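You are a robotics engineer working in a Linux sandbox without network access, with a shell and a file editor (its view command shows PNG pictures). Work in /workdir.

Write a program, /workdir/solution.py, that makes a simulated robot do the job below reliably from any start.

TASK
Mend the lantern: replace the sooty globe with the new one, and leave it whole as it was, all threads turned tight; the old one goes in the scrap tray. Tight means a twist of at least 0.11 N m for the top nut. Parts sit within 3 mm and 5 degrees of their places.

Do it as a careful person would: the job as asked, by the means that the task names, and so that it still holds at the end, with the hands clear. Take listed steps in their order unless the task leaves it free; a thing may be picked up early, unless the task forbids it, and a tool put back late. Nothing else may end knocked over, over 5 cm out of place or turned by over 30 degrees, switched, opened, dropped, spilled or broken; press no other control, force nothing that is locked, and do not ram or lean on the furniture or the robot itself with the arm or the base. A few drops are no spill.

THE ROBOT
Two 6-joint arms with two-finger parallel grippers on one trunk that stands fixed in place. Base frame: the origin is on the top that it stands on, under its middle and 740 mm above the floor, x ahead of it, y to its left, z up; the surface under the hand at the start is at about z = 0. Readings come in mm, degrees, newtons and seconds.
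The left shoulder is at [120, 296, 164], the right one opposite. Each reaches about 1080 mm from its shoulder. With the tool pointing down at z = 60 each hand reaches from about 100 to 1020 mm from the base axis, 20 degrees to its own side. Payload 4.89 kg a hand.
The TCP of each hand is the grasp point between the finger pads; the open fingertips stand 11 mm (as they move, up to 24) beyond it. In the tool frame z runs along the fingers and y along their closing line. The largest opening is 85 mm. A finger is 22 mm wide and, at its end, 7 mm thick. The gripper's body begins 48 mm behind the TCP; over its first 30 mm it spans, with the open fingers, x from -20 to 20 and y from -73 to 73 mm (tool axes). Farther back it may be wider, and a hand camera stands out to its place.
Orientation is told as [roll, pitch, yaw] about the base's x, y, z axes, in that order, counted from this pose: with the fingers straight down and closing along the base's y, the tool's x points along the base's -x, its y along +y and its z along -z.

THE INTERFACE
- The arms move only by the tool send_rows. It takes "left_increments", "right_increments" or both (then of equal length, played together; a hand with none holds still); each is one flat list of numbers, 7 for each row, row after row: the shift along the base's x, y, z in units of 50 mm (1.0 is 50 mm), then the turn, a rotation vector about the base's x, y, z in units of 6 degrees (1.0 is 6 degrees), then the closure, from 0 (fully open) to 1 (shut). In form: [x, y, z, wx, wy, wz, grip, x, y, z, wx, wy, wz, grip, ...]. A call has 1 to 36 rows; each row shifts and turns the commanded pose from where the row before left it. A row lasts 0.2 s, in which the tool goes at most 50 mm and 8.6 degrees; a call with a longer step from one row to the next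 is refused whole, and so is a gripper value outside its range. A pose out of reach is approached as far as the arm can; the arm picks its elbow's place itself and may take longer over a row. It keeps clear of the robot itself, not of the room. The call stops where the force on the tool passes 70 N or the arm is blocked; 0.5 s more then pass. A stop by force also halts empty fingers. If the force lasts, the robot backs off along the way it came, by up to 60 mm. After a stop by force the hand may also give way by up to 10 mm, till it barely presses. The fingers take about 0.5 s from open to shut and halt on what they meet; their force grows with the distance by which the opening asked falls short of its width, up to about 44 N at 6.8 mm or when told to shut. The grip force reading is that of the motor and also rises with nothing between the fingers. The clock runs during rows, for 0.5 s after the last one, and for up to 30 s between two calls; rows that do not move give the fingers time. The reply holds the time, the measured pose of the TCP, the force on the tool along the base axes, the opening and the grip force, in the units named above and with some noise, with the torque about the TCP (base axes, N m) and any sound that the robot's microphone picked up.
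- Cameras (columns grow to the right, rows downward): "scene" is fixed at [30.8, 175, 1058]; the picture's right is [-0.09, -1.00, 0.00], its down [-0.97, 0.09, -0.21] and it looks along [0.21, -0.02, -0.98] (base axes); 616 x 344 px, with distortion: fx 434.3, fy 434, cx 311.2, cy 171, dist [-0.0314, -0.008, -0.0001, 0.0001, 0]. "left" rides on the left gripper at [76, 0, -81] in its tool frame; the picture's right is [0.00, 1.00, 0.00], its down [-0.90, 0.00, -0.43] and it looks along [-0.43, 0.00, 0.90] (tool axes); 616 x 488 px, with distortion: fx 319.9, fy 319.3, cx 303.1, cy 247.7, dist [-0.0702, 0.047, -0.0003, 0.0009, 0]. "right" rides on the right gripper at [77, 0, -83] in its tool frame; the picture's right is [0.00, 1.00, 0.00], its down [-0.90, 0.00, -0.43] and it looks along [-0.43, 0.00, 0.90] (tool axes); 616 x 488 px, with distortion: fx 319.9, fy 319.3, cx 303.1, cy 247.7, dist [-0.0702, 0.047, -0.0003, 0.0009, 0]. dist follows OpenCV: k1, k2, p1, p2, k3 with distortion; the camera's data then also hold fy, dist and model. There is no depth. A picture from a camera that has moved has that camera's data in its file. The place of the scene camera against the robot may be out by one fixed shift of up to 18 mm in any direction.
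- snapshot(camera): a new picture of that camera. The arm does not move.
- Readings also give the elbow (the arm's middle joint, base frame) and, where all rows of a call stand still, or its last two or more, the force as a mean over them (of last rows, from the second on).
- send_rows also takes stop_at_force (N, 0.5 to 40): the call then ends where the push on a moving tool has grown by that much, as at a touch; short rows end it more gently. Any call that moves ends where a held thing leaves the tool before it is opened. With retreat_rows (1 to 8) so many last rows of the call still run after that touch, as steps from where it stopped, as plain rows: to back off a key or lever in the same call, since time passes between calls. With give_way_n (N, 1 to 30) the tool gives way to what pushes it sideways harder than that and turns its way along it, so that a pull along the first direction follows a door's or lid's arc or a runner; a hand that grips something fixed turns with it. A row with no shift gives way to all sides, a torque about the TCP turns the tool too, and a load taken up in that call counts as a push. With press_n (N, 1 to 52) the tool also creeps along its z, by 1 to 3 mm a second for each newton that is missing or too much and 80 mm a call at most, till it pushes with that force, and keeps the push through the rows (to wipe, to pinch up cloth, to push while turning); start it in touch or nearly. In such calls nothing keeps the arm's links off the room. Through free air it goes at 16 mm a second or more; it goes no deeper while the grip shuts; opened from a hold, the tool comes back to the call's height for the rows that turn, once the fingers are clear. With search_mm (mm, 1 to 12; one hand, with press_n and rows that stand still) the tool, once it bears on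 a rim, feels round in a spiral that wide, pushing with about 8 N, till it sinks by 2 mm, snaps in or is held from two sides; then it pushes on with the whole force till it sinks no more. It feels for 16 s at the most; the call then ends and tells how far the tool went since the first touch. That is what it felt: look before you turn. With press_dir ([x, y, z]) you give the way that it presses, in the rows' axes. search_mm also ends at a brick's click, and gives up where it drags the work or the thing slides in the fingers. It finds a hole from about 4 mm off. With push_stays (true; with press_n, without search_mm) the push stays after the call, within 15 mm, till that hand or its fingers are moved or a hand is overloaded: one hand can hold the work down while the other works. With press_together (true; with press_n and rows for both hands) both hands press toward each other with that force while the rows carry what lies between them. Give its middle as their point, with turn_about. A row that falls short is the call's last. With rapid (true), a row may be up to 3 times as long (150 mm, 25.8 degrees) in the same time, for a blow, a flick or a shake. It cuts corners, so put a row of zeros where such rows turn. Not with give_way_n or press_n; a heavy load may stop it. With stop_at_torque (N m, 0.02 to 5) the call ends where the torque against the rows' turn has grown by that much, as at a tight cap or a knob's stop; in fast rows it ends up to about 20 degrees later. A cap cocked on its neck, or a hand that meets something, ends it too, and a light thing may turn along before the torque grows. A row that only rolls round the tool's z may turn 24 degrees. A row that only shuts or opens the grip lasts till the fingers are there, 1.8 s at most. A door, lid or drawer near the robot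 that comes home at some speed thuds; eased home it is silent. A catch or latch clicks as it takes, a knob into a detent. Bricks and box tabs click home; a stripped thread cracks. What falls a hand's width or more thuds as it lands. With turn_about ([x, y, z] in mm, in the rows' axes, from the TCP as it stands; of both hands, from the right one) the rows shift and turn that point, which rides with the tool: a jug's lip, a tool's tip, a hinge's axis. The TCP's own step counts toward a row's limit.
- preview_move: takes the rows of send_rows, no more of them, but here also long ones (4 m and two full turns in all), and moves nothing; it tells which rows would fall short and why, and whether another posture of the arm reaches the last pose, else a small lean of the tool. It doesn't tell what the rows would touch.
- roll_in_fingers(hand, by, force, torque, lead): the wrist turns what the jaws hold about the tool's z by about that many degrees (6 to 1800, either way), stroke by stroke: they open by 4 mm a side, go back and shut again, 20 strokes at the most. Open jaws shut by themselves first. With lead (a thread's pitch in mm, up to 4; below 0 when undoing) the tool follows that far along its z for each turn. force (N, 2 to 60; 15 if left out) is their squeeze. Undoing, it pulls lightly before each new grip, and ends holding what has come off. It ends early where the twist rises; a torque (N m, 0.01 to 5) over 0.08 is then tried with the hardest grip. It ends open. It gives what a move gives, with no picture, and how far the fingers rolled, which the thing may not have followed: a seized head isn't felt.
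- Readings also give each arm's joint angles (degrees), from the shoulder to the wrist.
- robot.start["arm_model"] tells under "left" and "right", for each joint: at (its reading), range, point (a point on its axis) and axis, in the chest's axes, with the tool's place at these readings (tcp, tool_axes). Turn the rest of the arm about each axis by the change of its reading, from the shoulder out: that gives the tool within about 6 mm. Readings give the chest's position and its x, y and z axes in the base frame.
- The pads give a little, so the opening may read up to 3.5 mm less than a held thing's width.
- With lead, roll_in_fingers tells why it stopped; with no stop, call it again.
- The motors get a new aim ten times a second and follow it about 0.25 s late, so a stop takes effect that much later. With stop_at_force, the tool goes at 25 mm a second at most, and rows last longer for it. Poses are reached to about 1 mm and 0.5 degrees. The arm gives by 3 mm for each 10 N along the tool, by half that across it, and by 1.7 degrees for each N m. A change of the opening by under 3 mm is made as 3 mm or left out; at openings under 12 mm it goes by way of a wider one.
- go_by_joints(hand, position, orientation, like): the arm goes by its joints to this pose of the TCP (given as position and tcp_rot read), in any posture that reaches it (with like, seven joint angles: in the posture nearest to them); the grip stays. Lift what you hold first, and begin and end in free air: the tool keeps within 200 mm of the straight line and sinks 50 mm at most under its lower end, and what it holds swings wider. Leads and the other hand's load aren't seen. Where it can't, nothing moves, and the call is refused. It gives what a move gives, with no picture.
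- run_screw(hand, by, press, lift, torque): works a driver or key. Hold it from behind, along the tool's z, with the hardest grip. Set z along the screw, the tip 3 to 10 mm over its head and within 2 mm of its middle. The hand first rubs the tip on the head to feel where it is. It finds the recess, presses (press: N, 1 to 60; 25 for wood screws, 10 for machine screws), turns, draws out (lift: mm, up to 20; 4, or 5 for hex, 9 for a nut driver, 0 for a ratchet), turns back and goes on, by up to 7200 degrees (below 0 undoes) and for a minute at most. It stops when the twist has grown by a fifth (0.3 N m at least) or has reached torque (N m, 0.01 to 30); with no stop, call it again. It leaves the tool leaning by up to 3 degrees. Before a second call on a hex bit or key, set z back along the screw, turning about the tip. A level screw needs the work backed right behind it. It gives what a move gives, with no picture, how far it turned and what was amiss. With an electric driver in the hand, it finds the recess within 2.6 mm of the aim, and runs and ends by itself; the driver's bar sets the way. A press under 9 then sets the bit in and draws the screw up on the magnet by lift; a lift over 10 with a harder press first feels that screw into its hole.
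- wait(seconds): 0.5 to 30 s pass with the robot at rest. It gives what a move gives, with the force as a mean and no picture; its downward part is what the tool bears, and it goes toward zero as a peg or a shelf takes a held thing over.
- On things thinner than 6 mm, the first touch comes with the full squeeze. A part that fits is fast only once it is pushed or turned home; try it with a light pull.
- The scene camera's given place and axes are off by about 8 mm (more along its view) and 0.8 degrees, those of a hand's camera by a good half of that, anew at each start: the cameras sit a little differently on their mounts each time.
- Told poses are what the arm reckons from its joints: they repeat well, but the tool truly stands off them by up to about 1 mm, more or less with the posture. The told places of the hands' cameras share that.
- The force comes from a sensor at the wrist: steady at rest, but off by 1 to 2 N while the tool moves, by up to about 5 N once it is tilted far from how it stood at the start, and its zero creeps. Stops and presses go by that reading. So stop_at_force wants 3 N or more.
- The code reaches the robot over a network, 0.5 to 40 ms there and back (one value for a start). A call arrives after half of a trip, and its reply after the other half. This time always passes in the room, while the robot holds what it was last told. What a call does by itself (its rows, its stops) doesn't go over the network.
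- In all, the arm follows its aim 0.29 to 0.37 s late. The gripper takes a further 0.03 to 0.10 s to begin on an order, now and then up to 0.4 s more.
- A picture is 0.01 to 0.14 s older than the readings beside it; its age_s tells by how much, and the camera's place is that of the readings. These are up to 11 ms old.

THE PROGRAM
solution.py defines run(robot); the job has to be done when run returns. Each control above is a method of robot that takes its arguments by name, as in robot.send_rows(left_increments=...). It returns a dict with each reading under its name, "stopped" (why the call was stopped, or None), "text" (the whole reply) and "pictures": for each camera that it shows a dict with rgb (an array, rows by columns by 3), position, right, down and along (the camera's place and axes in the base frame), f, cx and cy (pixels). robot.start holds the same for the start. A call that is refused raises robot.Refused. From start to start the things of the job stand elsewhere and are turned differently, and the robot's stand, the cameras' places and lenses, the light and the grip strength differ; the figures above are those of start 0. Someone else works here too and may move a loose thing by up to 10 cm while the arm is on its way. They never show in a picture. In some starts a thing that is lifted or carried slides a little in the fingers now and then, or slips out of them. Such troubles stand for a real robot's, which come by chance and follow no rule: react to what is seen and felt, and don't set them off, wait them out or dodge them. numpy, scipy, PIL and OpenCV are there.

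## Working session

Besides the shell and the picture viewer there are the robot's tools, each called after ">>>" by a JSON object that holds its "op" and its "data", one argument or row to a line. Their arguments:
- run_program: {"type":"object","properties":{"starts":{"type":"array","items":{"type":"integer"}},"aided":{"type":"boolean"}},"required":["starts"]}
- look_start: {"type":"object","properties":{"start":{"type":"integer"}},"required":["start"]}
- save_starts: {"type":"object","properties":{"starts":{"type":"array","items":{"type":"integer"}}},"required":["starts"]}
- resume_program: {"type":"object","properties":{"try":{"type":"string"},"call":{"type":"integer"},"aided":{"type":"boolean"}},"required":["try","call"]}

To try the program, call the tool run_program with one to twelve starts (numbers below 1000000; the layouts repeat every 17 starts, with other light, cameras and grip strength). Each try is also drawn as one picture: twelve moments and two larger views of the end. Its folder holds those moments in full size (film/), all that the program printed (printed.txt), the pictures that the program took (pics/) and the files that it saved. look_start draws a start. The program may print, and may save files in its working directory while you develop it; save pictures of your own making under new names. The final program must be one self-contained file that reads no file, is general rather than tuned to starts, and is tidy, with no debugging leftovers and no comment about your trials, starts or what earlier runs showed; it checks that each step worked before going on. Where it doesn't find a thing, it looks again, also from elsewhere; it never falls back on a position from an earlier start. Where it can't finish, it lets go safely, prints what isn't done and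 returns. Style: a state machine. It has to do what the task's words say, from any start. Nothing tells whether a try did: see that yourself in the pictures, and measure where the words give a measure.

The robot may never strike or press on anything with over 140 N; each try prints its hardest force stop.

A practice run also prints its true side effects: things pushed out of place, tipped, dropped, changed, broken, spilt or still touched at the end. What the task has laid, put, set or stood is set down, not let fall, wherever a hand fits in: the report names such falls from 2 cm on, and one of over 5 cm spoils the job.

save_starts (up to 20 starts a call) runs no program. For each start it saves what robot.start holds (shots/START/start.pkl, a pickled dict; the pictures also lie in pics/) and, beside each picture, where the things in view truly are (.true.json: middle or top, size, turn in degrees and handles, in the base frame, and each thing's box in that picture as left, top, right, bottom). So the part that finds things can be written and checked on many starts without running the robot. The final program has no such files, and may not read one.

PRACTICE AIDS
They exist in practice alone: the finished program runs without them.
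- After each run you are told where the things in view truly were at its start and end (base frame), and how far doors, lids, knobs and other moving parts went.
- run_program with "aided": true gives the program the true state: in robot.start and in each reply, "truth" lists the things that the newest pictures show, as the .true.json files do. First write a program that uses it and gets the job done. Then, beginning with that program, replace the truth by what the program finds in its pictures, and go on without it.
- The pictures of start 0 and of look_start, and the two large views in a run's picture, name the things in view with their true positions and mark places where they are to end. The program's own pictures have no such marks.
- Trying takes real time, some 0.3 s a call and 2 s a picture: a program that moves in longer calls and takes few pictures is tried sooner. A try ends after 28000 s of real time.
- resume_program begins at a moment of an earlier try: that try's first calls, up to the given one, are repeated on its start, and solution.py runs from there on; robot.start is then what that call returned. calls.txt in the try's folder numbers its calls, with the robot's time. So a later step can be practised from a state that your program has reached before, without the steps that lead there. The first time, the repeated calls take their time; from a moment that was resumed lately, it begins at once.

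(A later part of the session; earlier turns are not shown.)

```bash
cd /workdir && sed -n 22,235p runs/014_start0/log.txt | sed 's/tray\[[^]]*\]y[-0-9]*t0//; s/\/move / /' | cut -c1-250
```

```text
      * fit search 4 58 [198.33 118.9   -4.73] d [-5.67 12.9  -4.73] lean [0. 0.] sup 0.78
      * fit search 4 58 [198.32 118.9   -4.75] d [  2.32 -11.1   -4.75] lean [0. 0.] sup 0.78
      * fit search 4 58 [198.32 118.9   -4.74] d [-3.68  2.9  -4.74] lean [0. 0.] sup 0.78
      * fit search 4 58 [198.32 118.9   -4.73] d [ 0.32  2.9  -4.73] lean [0. 0.] sup 0.78
      * fit search 1 29 [291.5  -80.22  -3.14] d [-0.5   1.78 -3.14] lean [0. 0.] sup 0.99
      * fit search 1 29 [ -99.79 -147.14   -1.09] d [-11.79  -1.14  -1.09] lean [0. 0.] sup 0.31
      * fit search 1 29 [292.04 -79.45 -16.66] d [  0.04  -9.45 -16.66] lean [0. 0.] sup 0.99
      * fit search 1 29 [293.24 -83.86  -4.56] d [-0.76  0.14 -4.56] lean [0. 0.] sup 0.97
16 26.9 plan/arm_for/stance/use/travel/go r x13  [370.0, -439.2, 400.0] [-0.1, -0.2, 0.0] F[0.3, 0.8, 0.0] T-0.01 g85.1/0.0 
21 30.6 unscrew/close_in/calibrate/overlook/travel/go l x15  [240.8, 83.1, 400.2] [-0.1, 0.0, -41.0] F[-0.2, 0.1, 0.2] T0.0 g85.1/0.0 
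22 unscrew/close_in/calibrate/overlook/look_past_load/look SNAP left tank[203.0, 116.0, 97.0]y-94t0 new[294.0, -84.0, 35.0]y-116t0 hood[203.0, 116.0, 165.0]y-94t0 nut[203.0, 116.0, 194.0]y-94t0 soo[203.0, 116.0, 119.0]y-94t0
      * fit search 4 58 [210.45 116.4  -19.12] d [ -5.55   4.4  -19.12] lean [0. 0.] sup 0.88
      * fit search 4 58 [210.45 116.4  -19.05] d [  2.45  -1.6  -19.05] lean [0. 0.] sup 0.87
24 33.6 unscrew/close_in/calibrate/travel/go l x7  [209.8, 116.0, 244.7] [-0.1, 0.0, -40.5] F[-0.2, 0.1, 0.3] T0.01 g85.1/0.1 
25 34.7 unscrew/close_in/calibrate/go l x2  [209.8, 115.9, 244.9] [-0.1, 0.0, -40.6] F[-0.3, -0.1, 0.3] T0.01 g85.1/0.1 
26 unscrew/close_in/calibrate/look SNAP left tank[203.0, 116.0, 97.0]y-94t0 new[294.0, -84.0, 35.0]y-116t0 hood[203.0, 116.0, 165.0]y-94t0 nut[203.0, 116.0, 194.0]y-94t0 soo[203.0, 116.0, 119.0]y-94t0 
27 36.8 unscrew/close_in/calibrate/go l x7  [209.9, 116.0, 244.7] [0.0, -0.1, 79.7] F[-0.2, -0.1, 0.2] T0.01 g85.1/0.0 
28 unscrew/close_in/calibrate/look SNAP left tank[203.0, 116.0, 97.0]y-94t0 new[294.0, -84.0, 35.0]y-116t0 hood[203.0, 116.0, 165.0]y-94t0 nut[203.0, 116.0, 194.0]y-94t0 soo[203.0, 116.0, 119.0]y-94t0 
29 39.9 unscrew/close_in/calibrate/go l x12  [209.7, 115.9, 244.4] [-0.2, -0.2, -160.5] F[-0.2, -0.1, 0.0] T0.0 g85.1/0.0 
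30 unscrew/close_in/calibrate/look SNAP left tank[203.0, 116.0, 97.0]y-94t0 new[294.0, -84.0, 35.0]y-116t0 hood[203.0, 116.0, 165.0]y-94t0 nut[203.0, 116.0, 194.0]y-94t0 soo[203.0, 116.0, 119.0]y-94t0 
      * fit calibrate 4 58 [208.24 117.83   0.  ] d [-2.21  1.44  0.  ] lean [0. 0.] sup 0.87 mount [ -0.     1.56 -19.76  -0.75  -0.07  -0.03]
      * fit calibrate 4 58 [203.74 116.62   0.  ] d [-4.51 -1.21  0.  ] lean [0. 0.] sup 0.77 mount [ -5.07  -2.32 -18.4   -0.86   0.02   0.28]
      * fit calibrate 4 58 [203.85 116.41   0.  ] d [ 0.11 -0.21  0.  ] lean [0. 0.] sup 0.90
      * fit calibrate 4 58 [203.73 116.73   0.  ] d [-0.    0.11  0.  ] lean [0. 0.] sup 0.74
      * fit calibrate 4 58 [203.75 116.52   0.  ] d [ 0.02 -0.1   0.  ] lean [0. 0.] sup 0.76
      * fit calibrate 4 58 [203.65 116.63   0.  ] d [-0.09  0.01  0.  ] lean [0. 0.] sup 0.74
31 42.2 unscrew/close_in/go l x5  [203.5, 116.4, 233.9] [-0.2, -0.2, 168.8] F[-0.2, -0.1, 0.2] T0.0 g85.1/0.1 
32 unscrew/close_in/look SNAP left tank[203.0, 116.0, 97.0]y-94t0 new[294.0, -84.0, 35.0]y-116t0 hood[203.0, 116.0, 165.0]y-94t0 nut[203.0, 116.0, 194.0]y-94t0 soo[203.0, 116.0, 119.0]y-94t0 
      * fit sight 4 58 [203.67 116.65   0.  ] d [-0.07  0.03  0.  ] lean [0. 0.] sup 0.78
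33 43.4 unscrew/close_in/go l x2  [203.6, 116.3, 229.2] [-0.2, -0.2, 168.9] F[-0.6, 0.0, 0.4] T0.03 g85.1/0.0 
34 45.2 unscrew/close_in/feel l x6 {'stop_at_force': 3.5} [202.9, 116.2, 210.9] [-0.2, -0.2, 168.9] F[-0.2, -0.1, 0.4] T0.02 g85.1/0.0 
35 unscrew/close_in/look SNAP left tank[203.0, 116.0, 97.0]y-94t0 new[294.0, -84.0, 35.0]y-116t0 hood[203.0, 116.0, 165.0]y-94t0 nut[203.0, 116.0, 194.0]y-94t0 soo[203.0, 116.0, 119.0]y-94t0 
      * fit sight 4 58 [203.67 116.62   0.  ] d [ 0.01 -0.02  0.  ] lean [0. 0.] sup 0.67
36 46.4 unscrew/close_in/settle l x2  [202.9, 116.2, 210.9] [-0.2, -0.2, 168.9] F[-0.2, 0.1, 0.6] T0.02 g85.1/0.1 
37 47.5 unscrew/close_in/settle l x2  [204.1, 116.2, 210.7] [-0.2, -0.2, 168.9] F[-0.3, -0.3, 0.4] T0.02 g85.1/0.0 
38 49.0 unscrew/clasp/grip l x2  [204.0, 116.1, 210.7] [-0.2, -0.2, 168.8] F[-0.6, -1.7, 0.2] T0.02 g25.0/43.9 
39 50.1 unscrew l x2 {'press_n': 12} [204.1, 116.2, 210.6] [0.1, -0.1, 168.7] F[-3.8, -1.2, 17.8] T-0.07 g25.0/42.8 
40 54.2 unscrew l x17 {'press_n': 12} [203.9, 116.6, 210.8] [0.0, -0.1, -131.4] F[-2.1, 1.4, 10.7] T-0.02 g25.0/43.5 
41 55.7 unscrew/grip l x2  [203.9, 116.7, 210.8] [0.0, -0.1, -131.4] F[-0.1, 0.1, 0.1] T0.0 g25.0/26.6 
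42 60.4 unscrew l x18 {'press_n': 4, 'stop_at_torque': 0.1} [203.6, 115.8, 211.6] [0.0, 0.4, 108.9] F[-1.4, -2.8, 5.0] T-0.04 g25.0/26.7 
43 62.1 unscrew/regrip/grip l x2  [203.6, 115.8, 211.6] [0.0, 0.4, 109.0] F[-0.1, -0.2, -0.1] T-0.02 g60.2/0.1 
44 65.8 unscrew/regrip l x15  [203.5, 116.7, 209.2] [0.1, -0.3, 168.7] F[-0.2, 0.0, 0.1] T0.01 g60.2/0.1 
45 unscrew/regrip/look SNAP left tank[203.0, 116.0, 97.0]y-93t0 new[294.0, -84.0, 35.0]y-116t0 hood[203.0, 116.0, 165.0]y-93t0 nut[203.0, 116.0, 195.0]y-153t0 soo[203.0, 116.0, 119.0]y-93t0 
      * fit sight 4 58 [204.21 116.82   0.  ] d [0.53 0.19 0.  ] lean [0. 0.] sup 0.64
46 66.9 unscrew/regrip/settle l x2  [204.5, 116.6, 212.3] [0.0, 0.2, 168.8] F[-0.3, 0.1, -0.1] T-0.01 g60.2/0.1 
47 69.1 unscrew/regrip/clasp/grip l x2  [204.5, 116.5, 212.5] [0.2, 0.2, 168.8] F[-0.5, -2.7, -0.3] T-0.01 g25.0/25.5 
48 74.3 unscrew l x22 {'press_n': 4, 'stop_at_torque': 0.1} [204.4, 116.0, 213.4] [0.0, 0.3, 109.1] F[-0.9, -3.5, 2.2] T-0.01 g25.0/25.3 
49 76.5 unscrew/regrip/grip l x2  [204.3, 115.7, 213.3] [-0.1, 0.3, 109.1] F[-0.3, 0.1, -0.1] T0.0 g60.2/0.0 
50 80.2 unscrew/regrip l x15  [204.4, 116.3, 212.1] [0.1, 0.1, 168.6] F[-0.2, -0.1, 0.4] T-0.01 g60.2/0.1 
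51 unscrew/regrip/look SNAP left tank[204.0, 116.0, 97.0]y-93t0 new[294.0, -84.0, 35.0]y-116t0 hood[204.0, 116.0, 165.0]y-93t0 nut[204.0, 116.0, 196.0]y149t0 soo[204.0, 116.0, 119.0]y-93t0 
      * fit sight 4 58 [204.57 116.55   0.  ] d [ 0.37 -0.27  0.  ] lean [0. 0.] sup 0.63
52 81.3 unscrew/regrip/settle l x2  [204.9, 116.5, 211.3] [0.1, 0.1, 168.7] F[-0.2, -0.2, 0.2] T0.0 g60.2/0.0 
53 82.4 unscrew/regrip/settle l x2  [204.9, 116.3, 212.4] [0.1, 0.1, 168.7] F[-0.1, 0.0, 0.1] T0.0 g60.2/0.1 
54 84.4 unscrew/regrip/clasp/grip l x2  [204.8, 116.3, 212.7] [0.2, 0.1, 168.6] F[-0.3, -2.7, 0.6] T-0.02 g25.0/25.2 
55 89.5 unscrew l x22 {'press_n': 4, 'stop_at_torque': 0.1} [204.4, 115.7, 213.6] [-0.1, 0.5, 108.7] F[0.2, -3.4, 2.5] T-0.02 g24.3/24.5 
56 91.6 unscrew/regrip/grip l x2  [204.5, 115.1, 213.4] [-0.2, 0.4, 108.6] F[-0.2, -0.1, 0.1] T0.0 g59.5/0.0 
57 95.3 unscrew/regrip l x15  [204.7, 116.3, 211.7] [-0.3, 0.0, 168.8] F[-0.2, -0.2, 0.1] T0.02 g59.5/0.0 
58 unscrew/regrip/look SNAP left tank[204.0, 116.0, 97.0]y-92t0 new[294.0, -84.0, 35.0]y-116t0 hood[204.0, 116.0, 165.0]y-92t0 nut[204.0, 116.0, 196.0]y91t0 soo[204.0, 116.0, 119.0]y-92t0 
      * fit sight 4 58 [204.93 116.56   0.  ] d [0.36 0.01 0.  ] lean [0. 0.] sup 0.64
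59 96.5 unscrew/regrip/settle l x2  [204.7, 116.3, 211.7] [-0.3, 0.0, 168.9] F[-0.2, -0.3, 0.2] T0.02 g59.5/0.1 
60 97.5 unscrew/regrip/settle l x2  [205.8, 117.4, 213.7] [-0.3, 0.0, 168.9] F[-0.2, -0.2, -0.1] T0.0 g59.5/0.0 
61 98.7 unscrew/regrip/settle l x2  [204.6, 116.4, 213.6] [-0.3, 0.0, 168.9] F[0.2, -0.1, 0.2] T-0.02 g59.5/0.1 
62 100.6 unscrew/regrip/clasp/grip l x2  [204.6, 115.8, 214.0] [-0.2, 0.0, 168.9] F[0.3, 0.0, 0.2] T-0.02 g24.3/25.2 
63 105.7 unscrew l x22 {'press_n': 4, 'stop_at_torque': 0.1} [204.2, 115.9, 214.7] [-0.1, 0.3, 109.1] F[-0.3, -3.0, 2.2] T-0.02 g24.3/25.2 
64 107.0 unscrew/regrip/grip l x2  [204.2, 116.0, 213.3] [-0.1, 0.3, 109.1] F[0.1, 0.2, 0.3] T0.02 g59.5/0.1 
65 110.7 unscrew/regrip l x15  [204.1, 115.7, 212.9] [-0.1, 0.0, 168.9] F[0.0, 0.1, 0.0] T-0.02 g59.5/0.2 
66 unscrew/regrip/look SNAP left tank[204.0, 116.0, 97.0]y-92t0 new[294.0, -84.0, 35.0]y-116t0 hood[204.0, 116.0, 165.0]y-92t0 nut[204.0, 116.0, 197.0]y32t0 soo[204.0, 116.0, 119.0]y-92t0 
      * fit sight 4 58 [205.08 117.     0.  ] d [0.16 0.44 0.  ] lean [0. 0.] sup 0.60
67 111.9 unscrew/regrip/settle l x2  [205.5, 117.5, 214.6] [-0.1, 0.0, 168.5] F[-0.3, 0.2, 0.0] T0.0 g59.5/0.0 
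68 113.0 unscrew/regrip/settle l x2  [205.5, 117.5, 214.5] [-0.1, 0.0, 168.5] F[-0.2, 0.0, -0.2] T0.0 g59.5/0.1 
69 115.1 unscrew/regrip/clasp/grip l x2  [204.5, 116.3, 214.8] [0.0, 0.0, 168.4] F[-0.6, -2.6, -0.2] T0.0 g24.3/25.3 
70 121.0 unscrew l x22 {'press_n': 4, 'stop_at_torque': 0.1} [204.4, 116.0, 215.5] [-0.1, 0.5, 108.3] F[-1.2, -3.5, 4.9] T-0.02 g24.3/26.1 
71 122.8 unscrew/regrip/grip l x2  [204.3, 115.8, 215.5] [-0.2, 0.4, 108.3] F[-0.3, 0.1, 0.0] T0.0 g59.5/0.0 
72 126.5 unscrew/regrip l x15  [204.5, 116.8, 213.3] [-0.1, 0.1, 169.2] F[-0.1, -0.5, 0.1] T0.0 g59.5/0.0 
73 unscrew/regrip/look SNAP left tank[205.0, 116.0, 97.0]y-92t0 new[294.0, -84.0, 35.0]y-116t0 hood[205.0, 117.0, 165.0]y-92t0 nut[205.0, 116.0, 198.0]y-28t0 soo[205.0, 117.0, 119.0]y-92t0 
      * fit sight 4 58 [205.17 117.36   0.  ] d [0.09 0.36 0.  ] lean [0. 0.] sup 0.59
      * fit sight 4 58 [205.18 117.36   0.  ] d [-9.91  0.36  0.  ] lean [0. 0.] sup 0.60
      * fit sight 4 58 [200.53 113.06   0.  ] d [ 3.44 14.06  0.  ] lean [0. 0.] sup 0.14
      * fit sight 4 58 [156.76 155.43   0.  ] d [-2.32 -9.57  0.  ] lean [0. 0.] sup 0.13
      * fit sight 4 58 [195.16 117.42   0.  ] d [14.08  0.42  0.  ] lean [0. 0.] sup 0.10
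      * fit sight 4 58 [201.4 113.4   0. ] d [ 2.32 14.4   0.  ] lean [0. 0.] sup 0.14
      * fit sight 4 58 [203.07 119.46   0.  ] d [  3.98 -15.54   0.  ] lean [0. 0.] sup 0.25
      * fit sight 4 58 [205.17 117.36   0.  ] d [-11.91   2.36   0.  ] lean [0. 0.] sup 0.59
      * fit sight 4 58 [205.17 117.36   0.  ] d [12.09 -5.64  0.  ] lean [0. 0.] sup 0.59
      * fit sight 4 58 [236.56 130.24   0.  ] d [-2.53  3.24  0.  ] lean [0. 0.] sup 0.07
      * fit sight 4 58 [205.17 117.36   0.  ] d [6.08 0.36 0.  ] lean [0. 0.] sup 0.59
74 128.1 unscrew/regrip/settle l x2  [205.9, 117.6, 215.3] [0.0, 0.1, 168.8] F[-0.4, -0.2, 0.0] T-0.02 g59.5/0.0 
75 129.2 unscrew/regrip/settle l x2  [204.6, 117.6, 215.3] [-0.1, 0.1, 168.8] F[-0.3, -0.2, 0.1] T-0.01 g59.5/0.1 
76 131.6 unscrew/regrip/clasp/grip l x2  [204.6, 116.6, 215.5] [0.0, 0.1, 168.7] F[-0.7, -2.1, -0.2] T-0.03 g24.3/25.5 
77 136.7 unscrew l x22 {'press_n': 4, 'stop_at_torque': 0.1} [204.9, 116.3, 215.9] [0.0, 0.2, 108.7] F[-2.1, -1.7, 4.4] T-0.03 g24.3/25.6 
78 138.4 unscrew/regrip/grip l x2  [204.9, 116.3, 215.9] [0.0, 0.3, 108.7] F[-0.4, 0.0, -0.1] T-0.01 g59.5/0.0 
79 142.1 unscrew/regrip l x15  [205.0, 117.0, 214.3] [0.0, 0.0, 169.2] F[-0.3, 0.0, -0.2] T0.0 g59.5/0.1 
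80 unscrew/regrip/look SNAP left tank[205.0, 116.0, 97.0]y-92t0 new[294.0, -84.0, 35.0]y-116t0 hood[205.0, 117.0, 165.0]y-92t0 nut[205.0, 116.0, 199.0]y-87t0 soo[205.0, 117.0, 119.0]y-92t0 
      * fit sight 4 58 [205.5  117.27   0.  ] d [ 0.32 -0.09  0.  ] lean [0. 0.] sup 0.57
      * fit sight 4 58 [205.5  117.27   0.  ] d [-9.68 -0.09  0.  ] lean [0. 0.] sup 0.57
      * fit sight 4 58 [157.29 154.86   0.  ] d [-1.88 -8.5   0.  ] lean [0. 0.] sup 0.13
      * fit sight 4 58 [201.09 113.3    0.  ] d [ 3.91 13.94  0.  ] lean [0. 0.] sup 0.15
      * fit sight 4 58 [194.68 117.16   0.  ] d [13.5  1.8  0. ] lean [0. 0.] sup 0.09
      * fit sight 4 58 [205.39 117.37   0.  ] d [  6.22 -15.99   0.  ] lean [0. 0.] sup 0.66
      * fit sight 4 58 [149.51  93.13   0.  ] d [ -9.67 -10.23   0.  ] lean [0. 0.] sup 0.13
      * fit sight 4 58 [205.5  117.27   0.  ] d [-11.68   1.91   0.  ] lean [0. 0.] sup 0.58
      * fit sight 4 58 [205.5  117.27   0.  ] d [12.32 -6.09  0.  ] lean [0. 0.] sup 0.58
      * fit sight 4 58 [238.78 130.74   0.  ] d [-0.4   3.38  0.  ] lean [0. 0.] sup 0.07
      * fit sight 4 58 [205.5  117.27   0.  ] d [ 8.32 -0.09  0.  ] lean [0. 0.] sup 0.56
81 143.8 unscrew/regrip/settle l x2  [205.0, 117.0, 214.3] [0.0, 0.0, 169.3] F[-0.2, 0.0, 0.1] T0.0 g59.5/0.1 
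82 144.9 unscrew/regrip/settle l x2  [204.9, 118.0, 216.4] [0.0, 0.0, 169.3] F[0.1, 0.0, 0.2] T0.0 g59.5/0.1 
83 145.9 unscrew/regrip/settle l x2  [205.7, 116.8, 216.3] [0.0, 0.0, 169.3] F[-0.1, 0.1, 0.0] T0.0 g59.5/0.0 
84 148.1 unscrew/regrip/clasp/grip l x2  [205.6, 116.3, 216.5] [0.1, 0.0, 168.9] F[-1.0, -3.1, 2.5] T0.01 g24.3/25.5 
85 157.9 unscrew l x36 {'press_n': 4, 'stop_at_torque': 0.1} [205.5, 116.6, 217.4] [-0.1, 0.3, 20.8] F[-2.7, -2.7, 3.2] T0.0 g24.3/26.2 
86 161.8 unscrew l x16 {'press_n': 4, 'stop_at_torque': 0.1} [205.9, 115.8, 217.4] [0.2, 0.5, 108.8] F[-0.7, -3.7, 4.7] T-0.02 g24.3/25.9 
87 163.6 unscrew/holds_fast/feel l x14 {'stop_at_force': 3.0} [206.2, 116.5, 217.4] [0.2, 0.6, 108.8] F[0.0, -3.0, -0.5] T0.01 g24.3/25.5 stopped in row 6 (left hand): the force on the tool changed by as much as was asked; the commanded pose now lies
88 164.7 unscrew/holds_fast l x2  [206.2, 116.6, 217.4] [0.1, 0.4, 108.8] F[-0.3, -3.6, -0.2] T0.02 g24.3/24.9 
89 165.9 unscrew/regrip/grip l x2  [206.3, 117.3, 217.4] [0.0, 0.1, 108.8] F[-0.1, -0.2, 0.2] T0.01 g59.5/0.0 
90 169.7 unscrew/regrip l x15  [206.2, 117.1, 217.1] [0.2, -0.1, 168.7] F[-0.3, 0.0, -0.1] T-0.01 g59.5/0.0 
91 unscrew/regrip/look SNAP left tank[206.0, 116.0, 97.0]y-91t0 new[294.0, -84.0, 35.0]y-116t0 hood[206.0, 115.0, 165.0]y-91t0 nut[206.0, 116.0, 200.0]y-147t0 soo[206.0, 116.0, 119.0]y-91t0 
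      * fit sight 4 58 [206.87 116.06   0.  ] d [ 1.48 -1.31  0.  ] lean [0. 0.] sup 0.66
92 170.8 unscrew/regrip/settle l x2  [207.0, 116.1, 216.9] [0.2, -0.1, 168.7] F[-0.4, 0.6, 0.2] T0.0 g59.5/0.0 
93 173.0 unscrew/regrip/clasp/grip l x2  [207.6, 115.7, 217.3] [0.2, 0.0, 168.8] F[-0.1, 0.1, 0.3] T0.01 g24.3/25.7 
94 180.9 unscrew l x36 {'press_n': 4, 'stop_at_torque': 0.1} [207.2, 115.9, 218.0] [0.0, 0.3, 20.5] F[-3.9, -1.2, 3.4] T0.0 g24.3/25.5 
95 184.8 unscrew l x16 {'press_n': 4, 'stop_at_torque': 0.1} [207.6, 114.9, 217.7] [0.3, 0.3, 108.8] F[-0.6, -3.1, 2.5] T-0.01 g24.3/25.5 
96 188.3 unscrew/holds_fast/feel l x14 {'stop_at_force': 3.0} [207.5, 115.8, 222.5] [0.2, 0.1, 108.8] F[0.1, 0.2, -0.6] T-0.02 g24.3/25.7 
97 189.4 unscrew/lift/feel l x2 {'stop_at_force': 4.5} [207.5, 116.0, 224.9] [0.2, 0.1, 108.8] F[-0.2, 0.2, -0.6] T-0.02 g24.3/25.8 
98 unscrew/lift/look_past_load/look SNAP left tank[206.0, 115.0, 97.0]y-89t0 new[294.0, -84.0, 35.0]y-116t0 hood[207.0, 115.0, 165.0]y-89t0 nut[207.0, 118.0, 208.0]y153t1 soo[207.0, 115.0, 119.0]y-89t0 
      * fit look_past_load 1 12 [207.71 117.93 199.65] d [0.84 1.67 1.75] lean [0.32 0.33] sup 0.64
99 190.9 unscrew/lift/rise/go l x4  [207.3, 115.8, 318.7] [0.3, 0.1, 108.8] F[-0.2, 0.1, -0.6] T-0.02 g24.3/25.6 
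102 196.2 park/overlook/travel/go l x23  [429.8, 35.7, 318.8] [0.3, 0.0, -45.0] F[-0.4, -0.1, -0.3] T0.01 g24.3/25.4 
103 park/overlook/look_past_load/look SNAP left tank[206.0, 115.0, 97.0]y-89t0 new[294.0, -84.0, 35.0]y-116t0 hood[207.0, 115.0, 165.0]y-89t0 nut[431.0, 35.0, 302.0]y0t1 soo[207.0, 115.0, 119.0]y-89t0
      * fit look_past_load 1 12 [432.19  35.3  291.76] d [ 1.65  1.43 -1.79] lean [-0.27  0.07] sup 0.53
104 197.4 park/set_down/travel/rise/go l x2  [430.1, 35.6, 321.0] [0.2, 0.1, -45.0] F[-0.1, -0.4, -0.6] T-0.02 g24.3/25.7 
105 200.7 park/set_down/travel/go l x13  [388.3, 74.5, 56.2] [0.6, 0.4, -45.0] F[-0.3, -0.1, -0.5] T0.02 g24.3/25.3 
106 park/set_down/look_past_load/look SNAP left tank[206.0, 115.0, 97.0]y-89t0 new[294.0, -84.0, 35.0]y-116t0 hood[207.0, 115.0, 165.0]y-89t0 nut[390.0, 74.0, 39.0]y0t1 soo[207.0, 115.0, 119.0]y-89t0 
      * fit look_past_load 1 12 [390.91  74.11  28.54] d [ 0.26 -0.22 -0.62] lean [0.45 0.34] sup 0.70
107 202.0 park/set_down/go l x3  [387.6, 75.3, 36.8] [0.9, 0.0, -45.0] F[-0.1, 0.3, 0.0] T0.0 g24.3/26.0 
108 204.5 park/set_down/feel l x15 {'stop_at_force': 3.5} [387.8, 75.4, 27.4] [0.9, 0.0, -45.0] F[-0.2, -0.3, 0.7] T0.01 g24.3/25.7 stopped in row 10 (left hand): the force on the tool changed by as much as was asked; the commanded pose now lies on t
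109 206.0 park/set_down/release/let_go/grip l x2  [387.7, 75.4, 27.3] [0.9, 0.0, -45.0] F[-0.5, -0.1, 0.2] T0.0 g85.1/0.0 
110 207.1 park/set_down/go l x2  [387.3, 75.7, 65.7] [0.9, 0.0, -45.0] F[-0.3, -0.2, -0.4] T0.0 g85.1/0.0 
111 park/set_down/look SNAP left tank[206.0, 115.0, 97.0]y-89t0 new[294.0, -84.0, 35.0]y-116t0 hood[207.0, 115.0, 165.0]y-89t0 nut[389.0, 74.0, 10.0]y0t0 soo[207.0, 115.0, 119.0]y-89t0 
      * fit sight 1 12 [389.69  74.51   0.  ] d [-0.96 -0.47  0.  ] lean [0. 0.] sup 0.61
115 209.4 take/close_in/watch/overlook/travel/rise/go l x8  [387.2, 75.8, 320.2] [0.7, 0.1, -45.0] F[-0.4, 0.1, -0.1] T-0.01 g85.1/0.1 
116 211.5 take/close_in/watch/overlook/travel/go l x7  [248.8, 79.8, 319.6] [0.2, 0.1, -41.1] F[-0.1, 0.1, 0.4] T0.01 g85.1/0.1 
117 take/close_in/watch/overlook/look_past_load/look SNAP left tank[206.0, 115.0, 97.0]y-89t0 new[294.0, -84.0, 35.0]y-116t0 hood[207.0, 115.0, 165.0]y-89t0 nut[389.0, 74.0, 10.0]y0t0 soo[207.0, 115.0, 119.0]y-89t0
      * fit sight 3 58 [206.91 115.74   0.  ] d [ 0.04 -0.32  0.  ] lean [0. 0.] sup 0.87
118 213.7 take/close_in/travel/go l x7  [207.1, 115.5, 223.8] [0.2, 0.2, -41.1] F[-0.1, -0.2, 0.4] T0.01 g85.1/0.1 
119 take/close_in/look SNAP left tank[206.0, 115.0, 97.0]y-89t0 new[294.0, -84.0, 35.0]y-116t0 hood[207.0, 115.0, 165.0]y-89t0 nut[389.0, 74.0, 10.0]y0t0 soo[207.0, 115.0, 119.0]y-89t0 
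      * fit sight 3 58 [207.69 115.64   0.  ] d [ 0.79 -0.11  0.  ] lean [0. 0.] sup 0.82
120 214.8 take/close_in/go l x2  [208.0, 115.4, 218.8] [0.2, 0.1, -41.1] F[-0.5, 0.1, 0.2] T0.02 g85.1/0.0 
121 217.5 take/close_in/feel l x10 {'stop_at_force': 3.5} [208.0, 115.1, 185.2] [0.2, 0.1, -41.1] F[-0.5, 0.1, 0.1] T0.02 g85.1/0.0 
122 take/close_in/look SNAP left tank[206.0, 115.0, 97.0]y-89t0 new[294.0, -84.0, 35.0]y-116t0 hood[207.0, 115.0, 165.0]y-89t0 nut[389.0, 74.0, 10.0]y0t0 soo[207.0, 115.0, 119.0]y-89t0 
      * fit sight 3 58 [207.22 115.65   0.  ] d [-0.47  0.01  0.  ] lean [0. 0.] sup 0.64
123 218.7 take/close_in/settle l x2  [208.0, 115.1, 185.3] [0.2, 0.1, -41.1] F[-0.4, 0.3, 0.1] T0.02 g85.1/0.0 
124 219.8 take/close_in/settle l x2  [207.0, 115.4, 186.4] [0.2, 0.1, -41.1] F[-0.4, 0.3, 0.2] T0.01 g85.1/0.0 
125 221.3 take/clasp/grip l x2  [206.9, 115.4, 186.3] [0.3, 0.2, -40.8] F[-0.3, 0.2, 0.1] T0.01 g41.3/24.8 
126 225.0 take/lift/feel l x15 {'stop_at_force': 4.5} [206.7, 115.6, 240.9] [0.2, 0.1, -40.8] F[0.0, 0.0, -1.0] T0.0 g41.3/24.8 
127 take/lift/look_past_load/look SNAP left tank[206.0, 115.0, 97.0]y-89t0 new[294.0, -84.0, 35.0]y-116t0 hood[207.0, 116.0, 219.0]y-89t0 nut[389.0, 74.0, 10.0]y0t0 soo[207.0, 115.0, 119.0]y-89t0 
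      * fit look_past_load 1 51 [207.12 116.53 200.67] d [0.09 0.78 0.77] lean [0.01 0.  ] sup 0.79
128 226.5 take/lift/rise/go l x4  [206.6, 115.6, 335.9] [0.2, 0.2, -40.8] F[-0.3, 0.2, -0.6] T-0.02 g40.6/24.4 
131 229.6 park/overlook/travel/go l x12  [413.2, 215.0, 336.1] [0.3, 0.1, -11.1] F[-0.3, -0.2, -0.5] T-0.02 g40.6/23.7 
132 park/overlook/look_past_load/look SNAP left tank[206.0, 115.0, 97.0]y-89t0 new[294.0, -84.0, 35.0]y-116t0 hood[413.0, 215.0, 303.0]y-56t0 nut[389.0, 74.0, 10.0]y0t0 soo[207.0, 115.0, 119.0]y-89t0 
      * fit look_past_load 1 51 [413.65 215.57 285.05] d [  0.53  -0.52 -10.83] lean [-0.29 -0.82] sup 0.75
133 230.8 park/set_down/travel/rise/go l x2  [413.3, 214.9, 346.5] [0.3, 0.1, -11.1] F[0.0, 0.0, -0.5] T-0.02 g40.6/23.6 
134 234.1 park/set_down/travel/go l x13  [360.1, 224.7, 82.3] [0.7, 1.1, -11.1] F[0.1, 0.1, -0.4] T-0.01 g40.6/23.3 
135 park/set_down/look_past_load/look SNAP left tank[206.0, 115.0, 97.0]y-89t0 new[294.0, -84.0, 35.0]y-116t0 hood[360.0, 225.0, 49.0]y-56t1 nut[389.0, 74.0, 10.0]y0t0 soo[207.0, 115.0, 119.0]y-89t0 
      * fit look_past_load 1 51 [359.35 226.31  31.18] d [-0.4   0.52 -0.07] lean [0.69 0.6 ] sup 0.93
136 235.4 park/set_down/go l x3  [360.0, 224.7, 62.3] [0.2, 0.6, -11.1] F[-0.1, 0.0, -0.4] T0.01 g40.6/23.9 
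137 237.7 park/set_down/feel l x15 {'stop_at_force': 3.5} [359.8, 224.7, 52.6] [0.1, 0.5, -11.1] F[0.0, 0.3, 0.9] T0.01 g40.6/23.4 stopped in row 9 (left hand): the force on the tool changed by as much as was asked; the commanded pose now lies on the
138 239.2 park/set_down/release/let_go/grip l x2  [359.7, 224.7, 52.4] [0.1, 0.5, -11.1] F[0.1, 0.1, 0.6] T0.01 g85.1/0.1 
139 240.3 park/set_down/go l x2  [359.6, 224.7, 84.7] [0.1, 0.5, -11.1] F[-0.4, 0.1, -0.3] T-0.02 g85.1/0.0 
140 park/set_down/look SNAP left tank[206.0, 115.0, 97.0]y-89t0 new[294.0, -84.0, 35.0]y-116t0 hood[360.0, 225.0, 20.0]y-56t0 nut[389.0, 74.0, 10.0]y0t0 soo[207.0, 115.0, 119.0]y-89t0 
      * fit sight 1 51 [360.24 225.21   0.  ] d [ 0.76 -0.47  0.  ] lean [0. 0.] sup 0.95
142 plan/arm_for/stance/can_reach PREVIEW left hand would fall short: row 5 (row 5: the arm would meet the robot's body; short by 21.0 mm and 0.0 degrees; no clear posture reaches the last pose from here; it does with the tool turned by [-11.
143 plan/arm_for/stance/can_reach PREVIEW left hand would fall short: row 5 (row 5: the arm would meet the robot's body; short by 18.0 mm and 0.0 degrees; no clear posture reaches the last pose from here; it does with the tool turned by [-15.
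144 plan/arm_for/stance/can_reach PREVIEW left hand would fall short: row 5 (row 5: the arm would meet the robot's body; short by 20.0 mm and 0.0 degrees; no clear posture reaches the last pose from here; it does with the tool turned by [-13.
148 242.5 take/close_in/watch/overlook/travel/rise/go l x7  [359.4, 224.6, 319.7] [0.1, 0.5, -11.1] F[-0.1, 0.0, -0.1] T0.0 g85.1/0.1 
149 245.0 take/close_in/watch/overlook/travel/go l x9  [248.1, 80.0, 320.1] [0.0, 0.0, -40.6] F[0.0, 0.3, 0.2] T0.02 g85.1/0.0 
150 take/close_in/watch/overlook/look_past_load/look SNAP left tank[206.0, 115.0, 97.0]y-89t0 new[294.0, -84.0, 35.0]y-116t0 hood[360.0, 225.0, 20.0]y-56t0 nut[389.0, 74.0, 10.0]y0t0 soo[207.0, 115.0, 119.0]y-89t0
      * fit sight 2 58 [206.58 115.68   0.  ] d [-0.64  0.03  0.  ] lean [0. 0.] sup 0.54
      * fit sight 2 58 [206.59 115.67   0.  ] d [ 3.37 -1.98  0.  ] lean [0. 0.] sup 0.56
      * fit sight 2 58 [206.58 115.68   0.  ] d [-0.64  0.03  0.  ] lean [0. 0.] sup 0.54
      * fit sight 2 58 [68.51 47.8   0.  ] d [-0.71 -1.85  0.  ] lean [0. 0.] sup 0.02
      * fit sight 2 58 [263.22 -28.35   0.  ] d [0. 0. 0.] lean [0. 0.] sup 0.00
151 247.3 take/close_in/travel/go l x7  [206.1, 116.1, 224.2] [0.0, 0.0, -40.6] F[-0.1, 0.2, 0.4] T0.02 g85.1/0.1 
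152 take/close_in/look SNAP left tank[206.0, 115.0, 97.0]y-89t0 new[294.0, -84.0, 35.0]y-116t0 hood[360.0, 225.0, 20.0]y-56t0 nut[389.0, 74.0, 10.0]y0t0 soo[207.0, 115.0, 119.0]y-89t0 
      * fit sight 2 58 [206.84 115.68   0.  ] d [0.25 0.01 0.  ] lean [0. 0.] sup 0.70
153 248.4 take/close_in/go l x2  [206.1, 116.0, 219.1] [0.0, 0.0, -40.6] F[-0.1, 0.3, 0.4] T0.02 g85.1/0.0 
154 252.5 take/close_in/feel l x17 {'stop_at_force': 3.5} [206.3, 116.0, 156.8] [0.0, 0.0, -40.6] F[-0.3, 0.2, 0.6] T0.02 g85.1/0.0 
155 take/close_in/look SNAP left tank[206.0, 115.0, 97.0]y-89t0 new[294.0, -84.0, 35.0]y-116t0 hood[360.0, 225.0, 20.0]y-56t0 nut[389.0, 74.0, 10.0]y0t0 soo[207.0, 115.0, 119.0]y-89t0 
      * fit sight 2 58 [206.74 116.38   0.  ] d [-0.1  0.7  0. ] lean [0. 0.] sup 0.44
      * fit sight 2 58 [206.73 116.38   0.  ] d [ 3.89 -3.3   0.  ] lean [0. 0.] sup 0.44
      * fit sight 2 58 [206.74 116.38   0.  ] d [-0.1  0.7  0. ] lean [0. 0.] sup 0.44
      * fit sight 2 58 [171.8  136.86   0.  ] d [ 0.96 -0.82  0.  ] lean [0. 0.] sup 0.03
      * fit sight 2 58 [205.44 172.08   0.  ] d [2.6 2.4 0. ] lean [0. 0.] sup 0.03
156 253.8 take/close_in/settle l x2  [206.3, 116.7, 156.9] [0.0, 0.0, -40.6] F[-0.1, 0.0, 0.6] T0.02 g85.1/0.0 
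157 256.0 take/clasp/grip l x2  [206.3, 116.7, 157.0] [0.0, 0.0, -40.6] F[-0.2, 0.0, 0.7] T0.0 g57.0/20.6 
158 262.7 take/lift/feel l x30 {'stop_at_force': 4.5} [205.8, 116.8, 272.5] [0.0, 0.0, -40.6] F[-0.2, 0.3, -0.4] T-0.03 g57.0/20.9 
159 take/lift/look_past_load/look SNAP left tank[206.0, 115.0, 97.0]y-89t0 new[294.0, -84.0, 35.0]y-116t0 hood[360.0, 225.0, 20.0]y-56t0 nut[389.0, 74.0, 10.0]y0t0 soo[207.0, 116.0, 235.0]y-88t0 
      * fit look_past_load 1 29 [207.78 116.69 201.75] d [1.54 0.21 2.25] lean [-0.73 -1.11] sup 1.00
160 264.2 take/lift/rise/go l x4  [205.8, 117.1, 366.4] [0.0, 0.1, -40.6] F[-0.4, -0.1, -0.6] T-0.02 g57.0/21.4 
161 plan/stance/can_reach PREVIEW left hand would fall short: row 6 (row 6: the arm would meet the robot's body; short by 21.0 mm and 0.0 degrees; no clear posture reaches the last pose from here; it does with the tool turned by [-11.
162 plan/stance/can_reach PREVIEW left hand would fall short: row 6 (row 6: the arm would meet the robot's body; short by 18.0 mm and 0.0 degrees; no clear posture reaches the last pose from here; it does with the tool turned by [-15.
163 plan/stance/can_reach PREVIEW left hand would fall short: row 6 (row 6: the arm would meet the robot's body; short by 20.0 mm and 0.0 degrees; no clear posture reaches the last pose from here; it does with the tool turned by [-13.
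165 scrap/work_yaw/stance/can_reach PREVIEW left hand would fall short: row 6 (row 6: the arm would meet the robot's body; short by 21.0 mm and 0.0 degrees; no clear posture reaches the last pose from here; it does with the tool turned by [-11.
166 scrap/work_yaw/stance/can_reach PREVIEW left hand would fall short: row 6 (row 6: the arm would meet the robot's body; short by 18.0 mm and 0.0 degrees; no clear posture reaches the last pose from here; it does with the tool turned by [-15.
167 scrap/work_yaw/stance/can_reach PREVIEW left hand would fall short: row 6 (row 6: the arm would meet the robot's body; short by 20.0 mm and 0.0 degrees; no clear posture reaches the last pose from here; it does with the tool turned by [-13.
170 268.8 scrap/overlook/travel/go l x19  [330.7, 464.8, 365.8] [0.2, -0.1, 15.3] F[-0.4, -0.1, -0.3] T0.0 g57.0/21.2 
171 scrap/overlook/look_past_load/look SNAP left tank[206.0, 115.0, 97.0]y-89t0 new[294.0, -84.0, 35.0]y-116t0 hood[360.0, 225.0, 20.0]y-56t0 nut[389.0, 74.0, 10.0]y0t0 soo[332.0, 465.0, 328.0]y-32t0 
      * fit look_past_load 1 29 [332.62 466.39 295.18] d [ 0.67 -0.25  0.12] lean [ 0.84 -1.36] sup 1.00
172 272.2 scrap/set_down/travel/go l x13  [277.3, 448.9, 105.2] [-0.2, 1.4, 15.3] F[-0.2, -0.1, -0.1] T0.0 g57.0/20.6 
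173 scrap/set_down/look_past_load/look SNAP left tank[206.0, 115.0, 97.0]y-89t0 new[294.0, -84.0, 35.0]y-116t0 hood[360.0, 225.0, 20.0]y-56t0 nut[389.0, 74.0, 10.0]y0t0 soo[278.0, 449.0, 67.0]y-33t1 
      * fit look_past_load 1 29 [277.61 448.93  34.54] d [ 0.04 -0.6  -0.  ] lean [-0.44 -0.29] sup 1.00
174 273.7 scrap/set_down/go l x4  [277.4, 449.8, 85.0] [0.4, 1.7, 15.3] F[-0.1, 0.3, -0.1] T0.01 g57.0/20.7 
175 275.9 scrap/set_down/feel l x15 {'stop_at_force': 3.5} [277.7, 450.1, 77.7] [0.4, 1.7, 15.3] F[-0.2, 0.2, 0.9] T0.01 g57.0/21.5 stopped in row 8 (left hand): the force on the tool changed by as much as was asked; the commanded pose now lies on th
176 277.4 scrap/set_down/release/let_go/grip l x2  [277.7, 450.1, 77.7] [0.4, 1.7, 15.3] F[-0.3, -0.1, 0.7] T0.0 g84.8/0.1 
177 278.7 scrap/set_down/go l x3  [277.6, 449.3, 119.5] [0.4, 1.7, 15.3] F[-0.4, -0.1, 0.1] T-0.02 g84.8/0.1 
178 scrap/set_down/look SNAP left tank[206.0, 115.0, 97.0]y-89t0 new[294.0, -84.0, 35.0]y-116t0 hood[360.0, 225.0, 20.0]y-56t0 nut[389.0, 74.0, 10.0]y0t0 soo[277.0, 450.0, 39.0]y-33t0 
```

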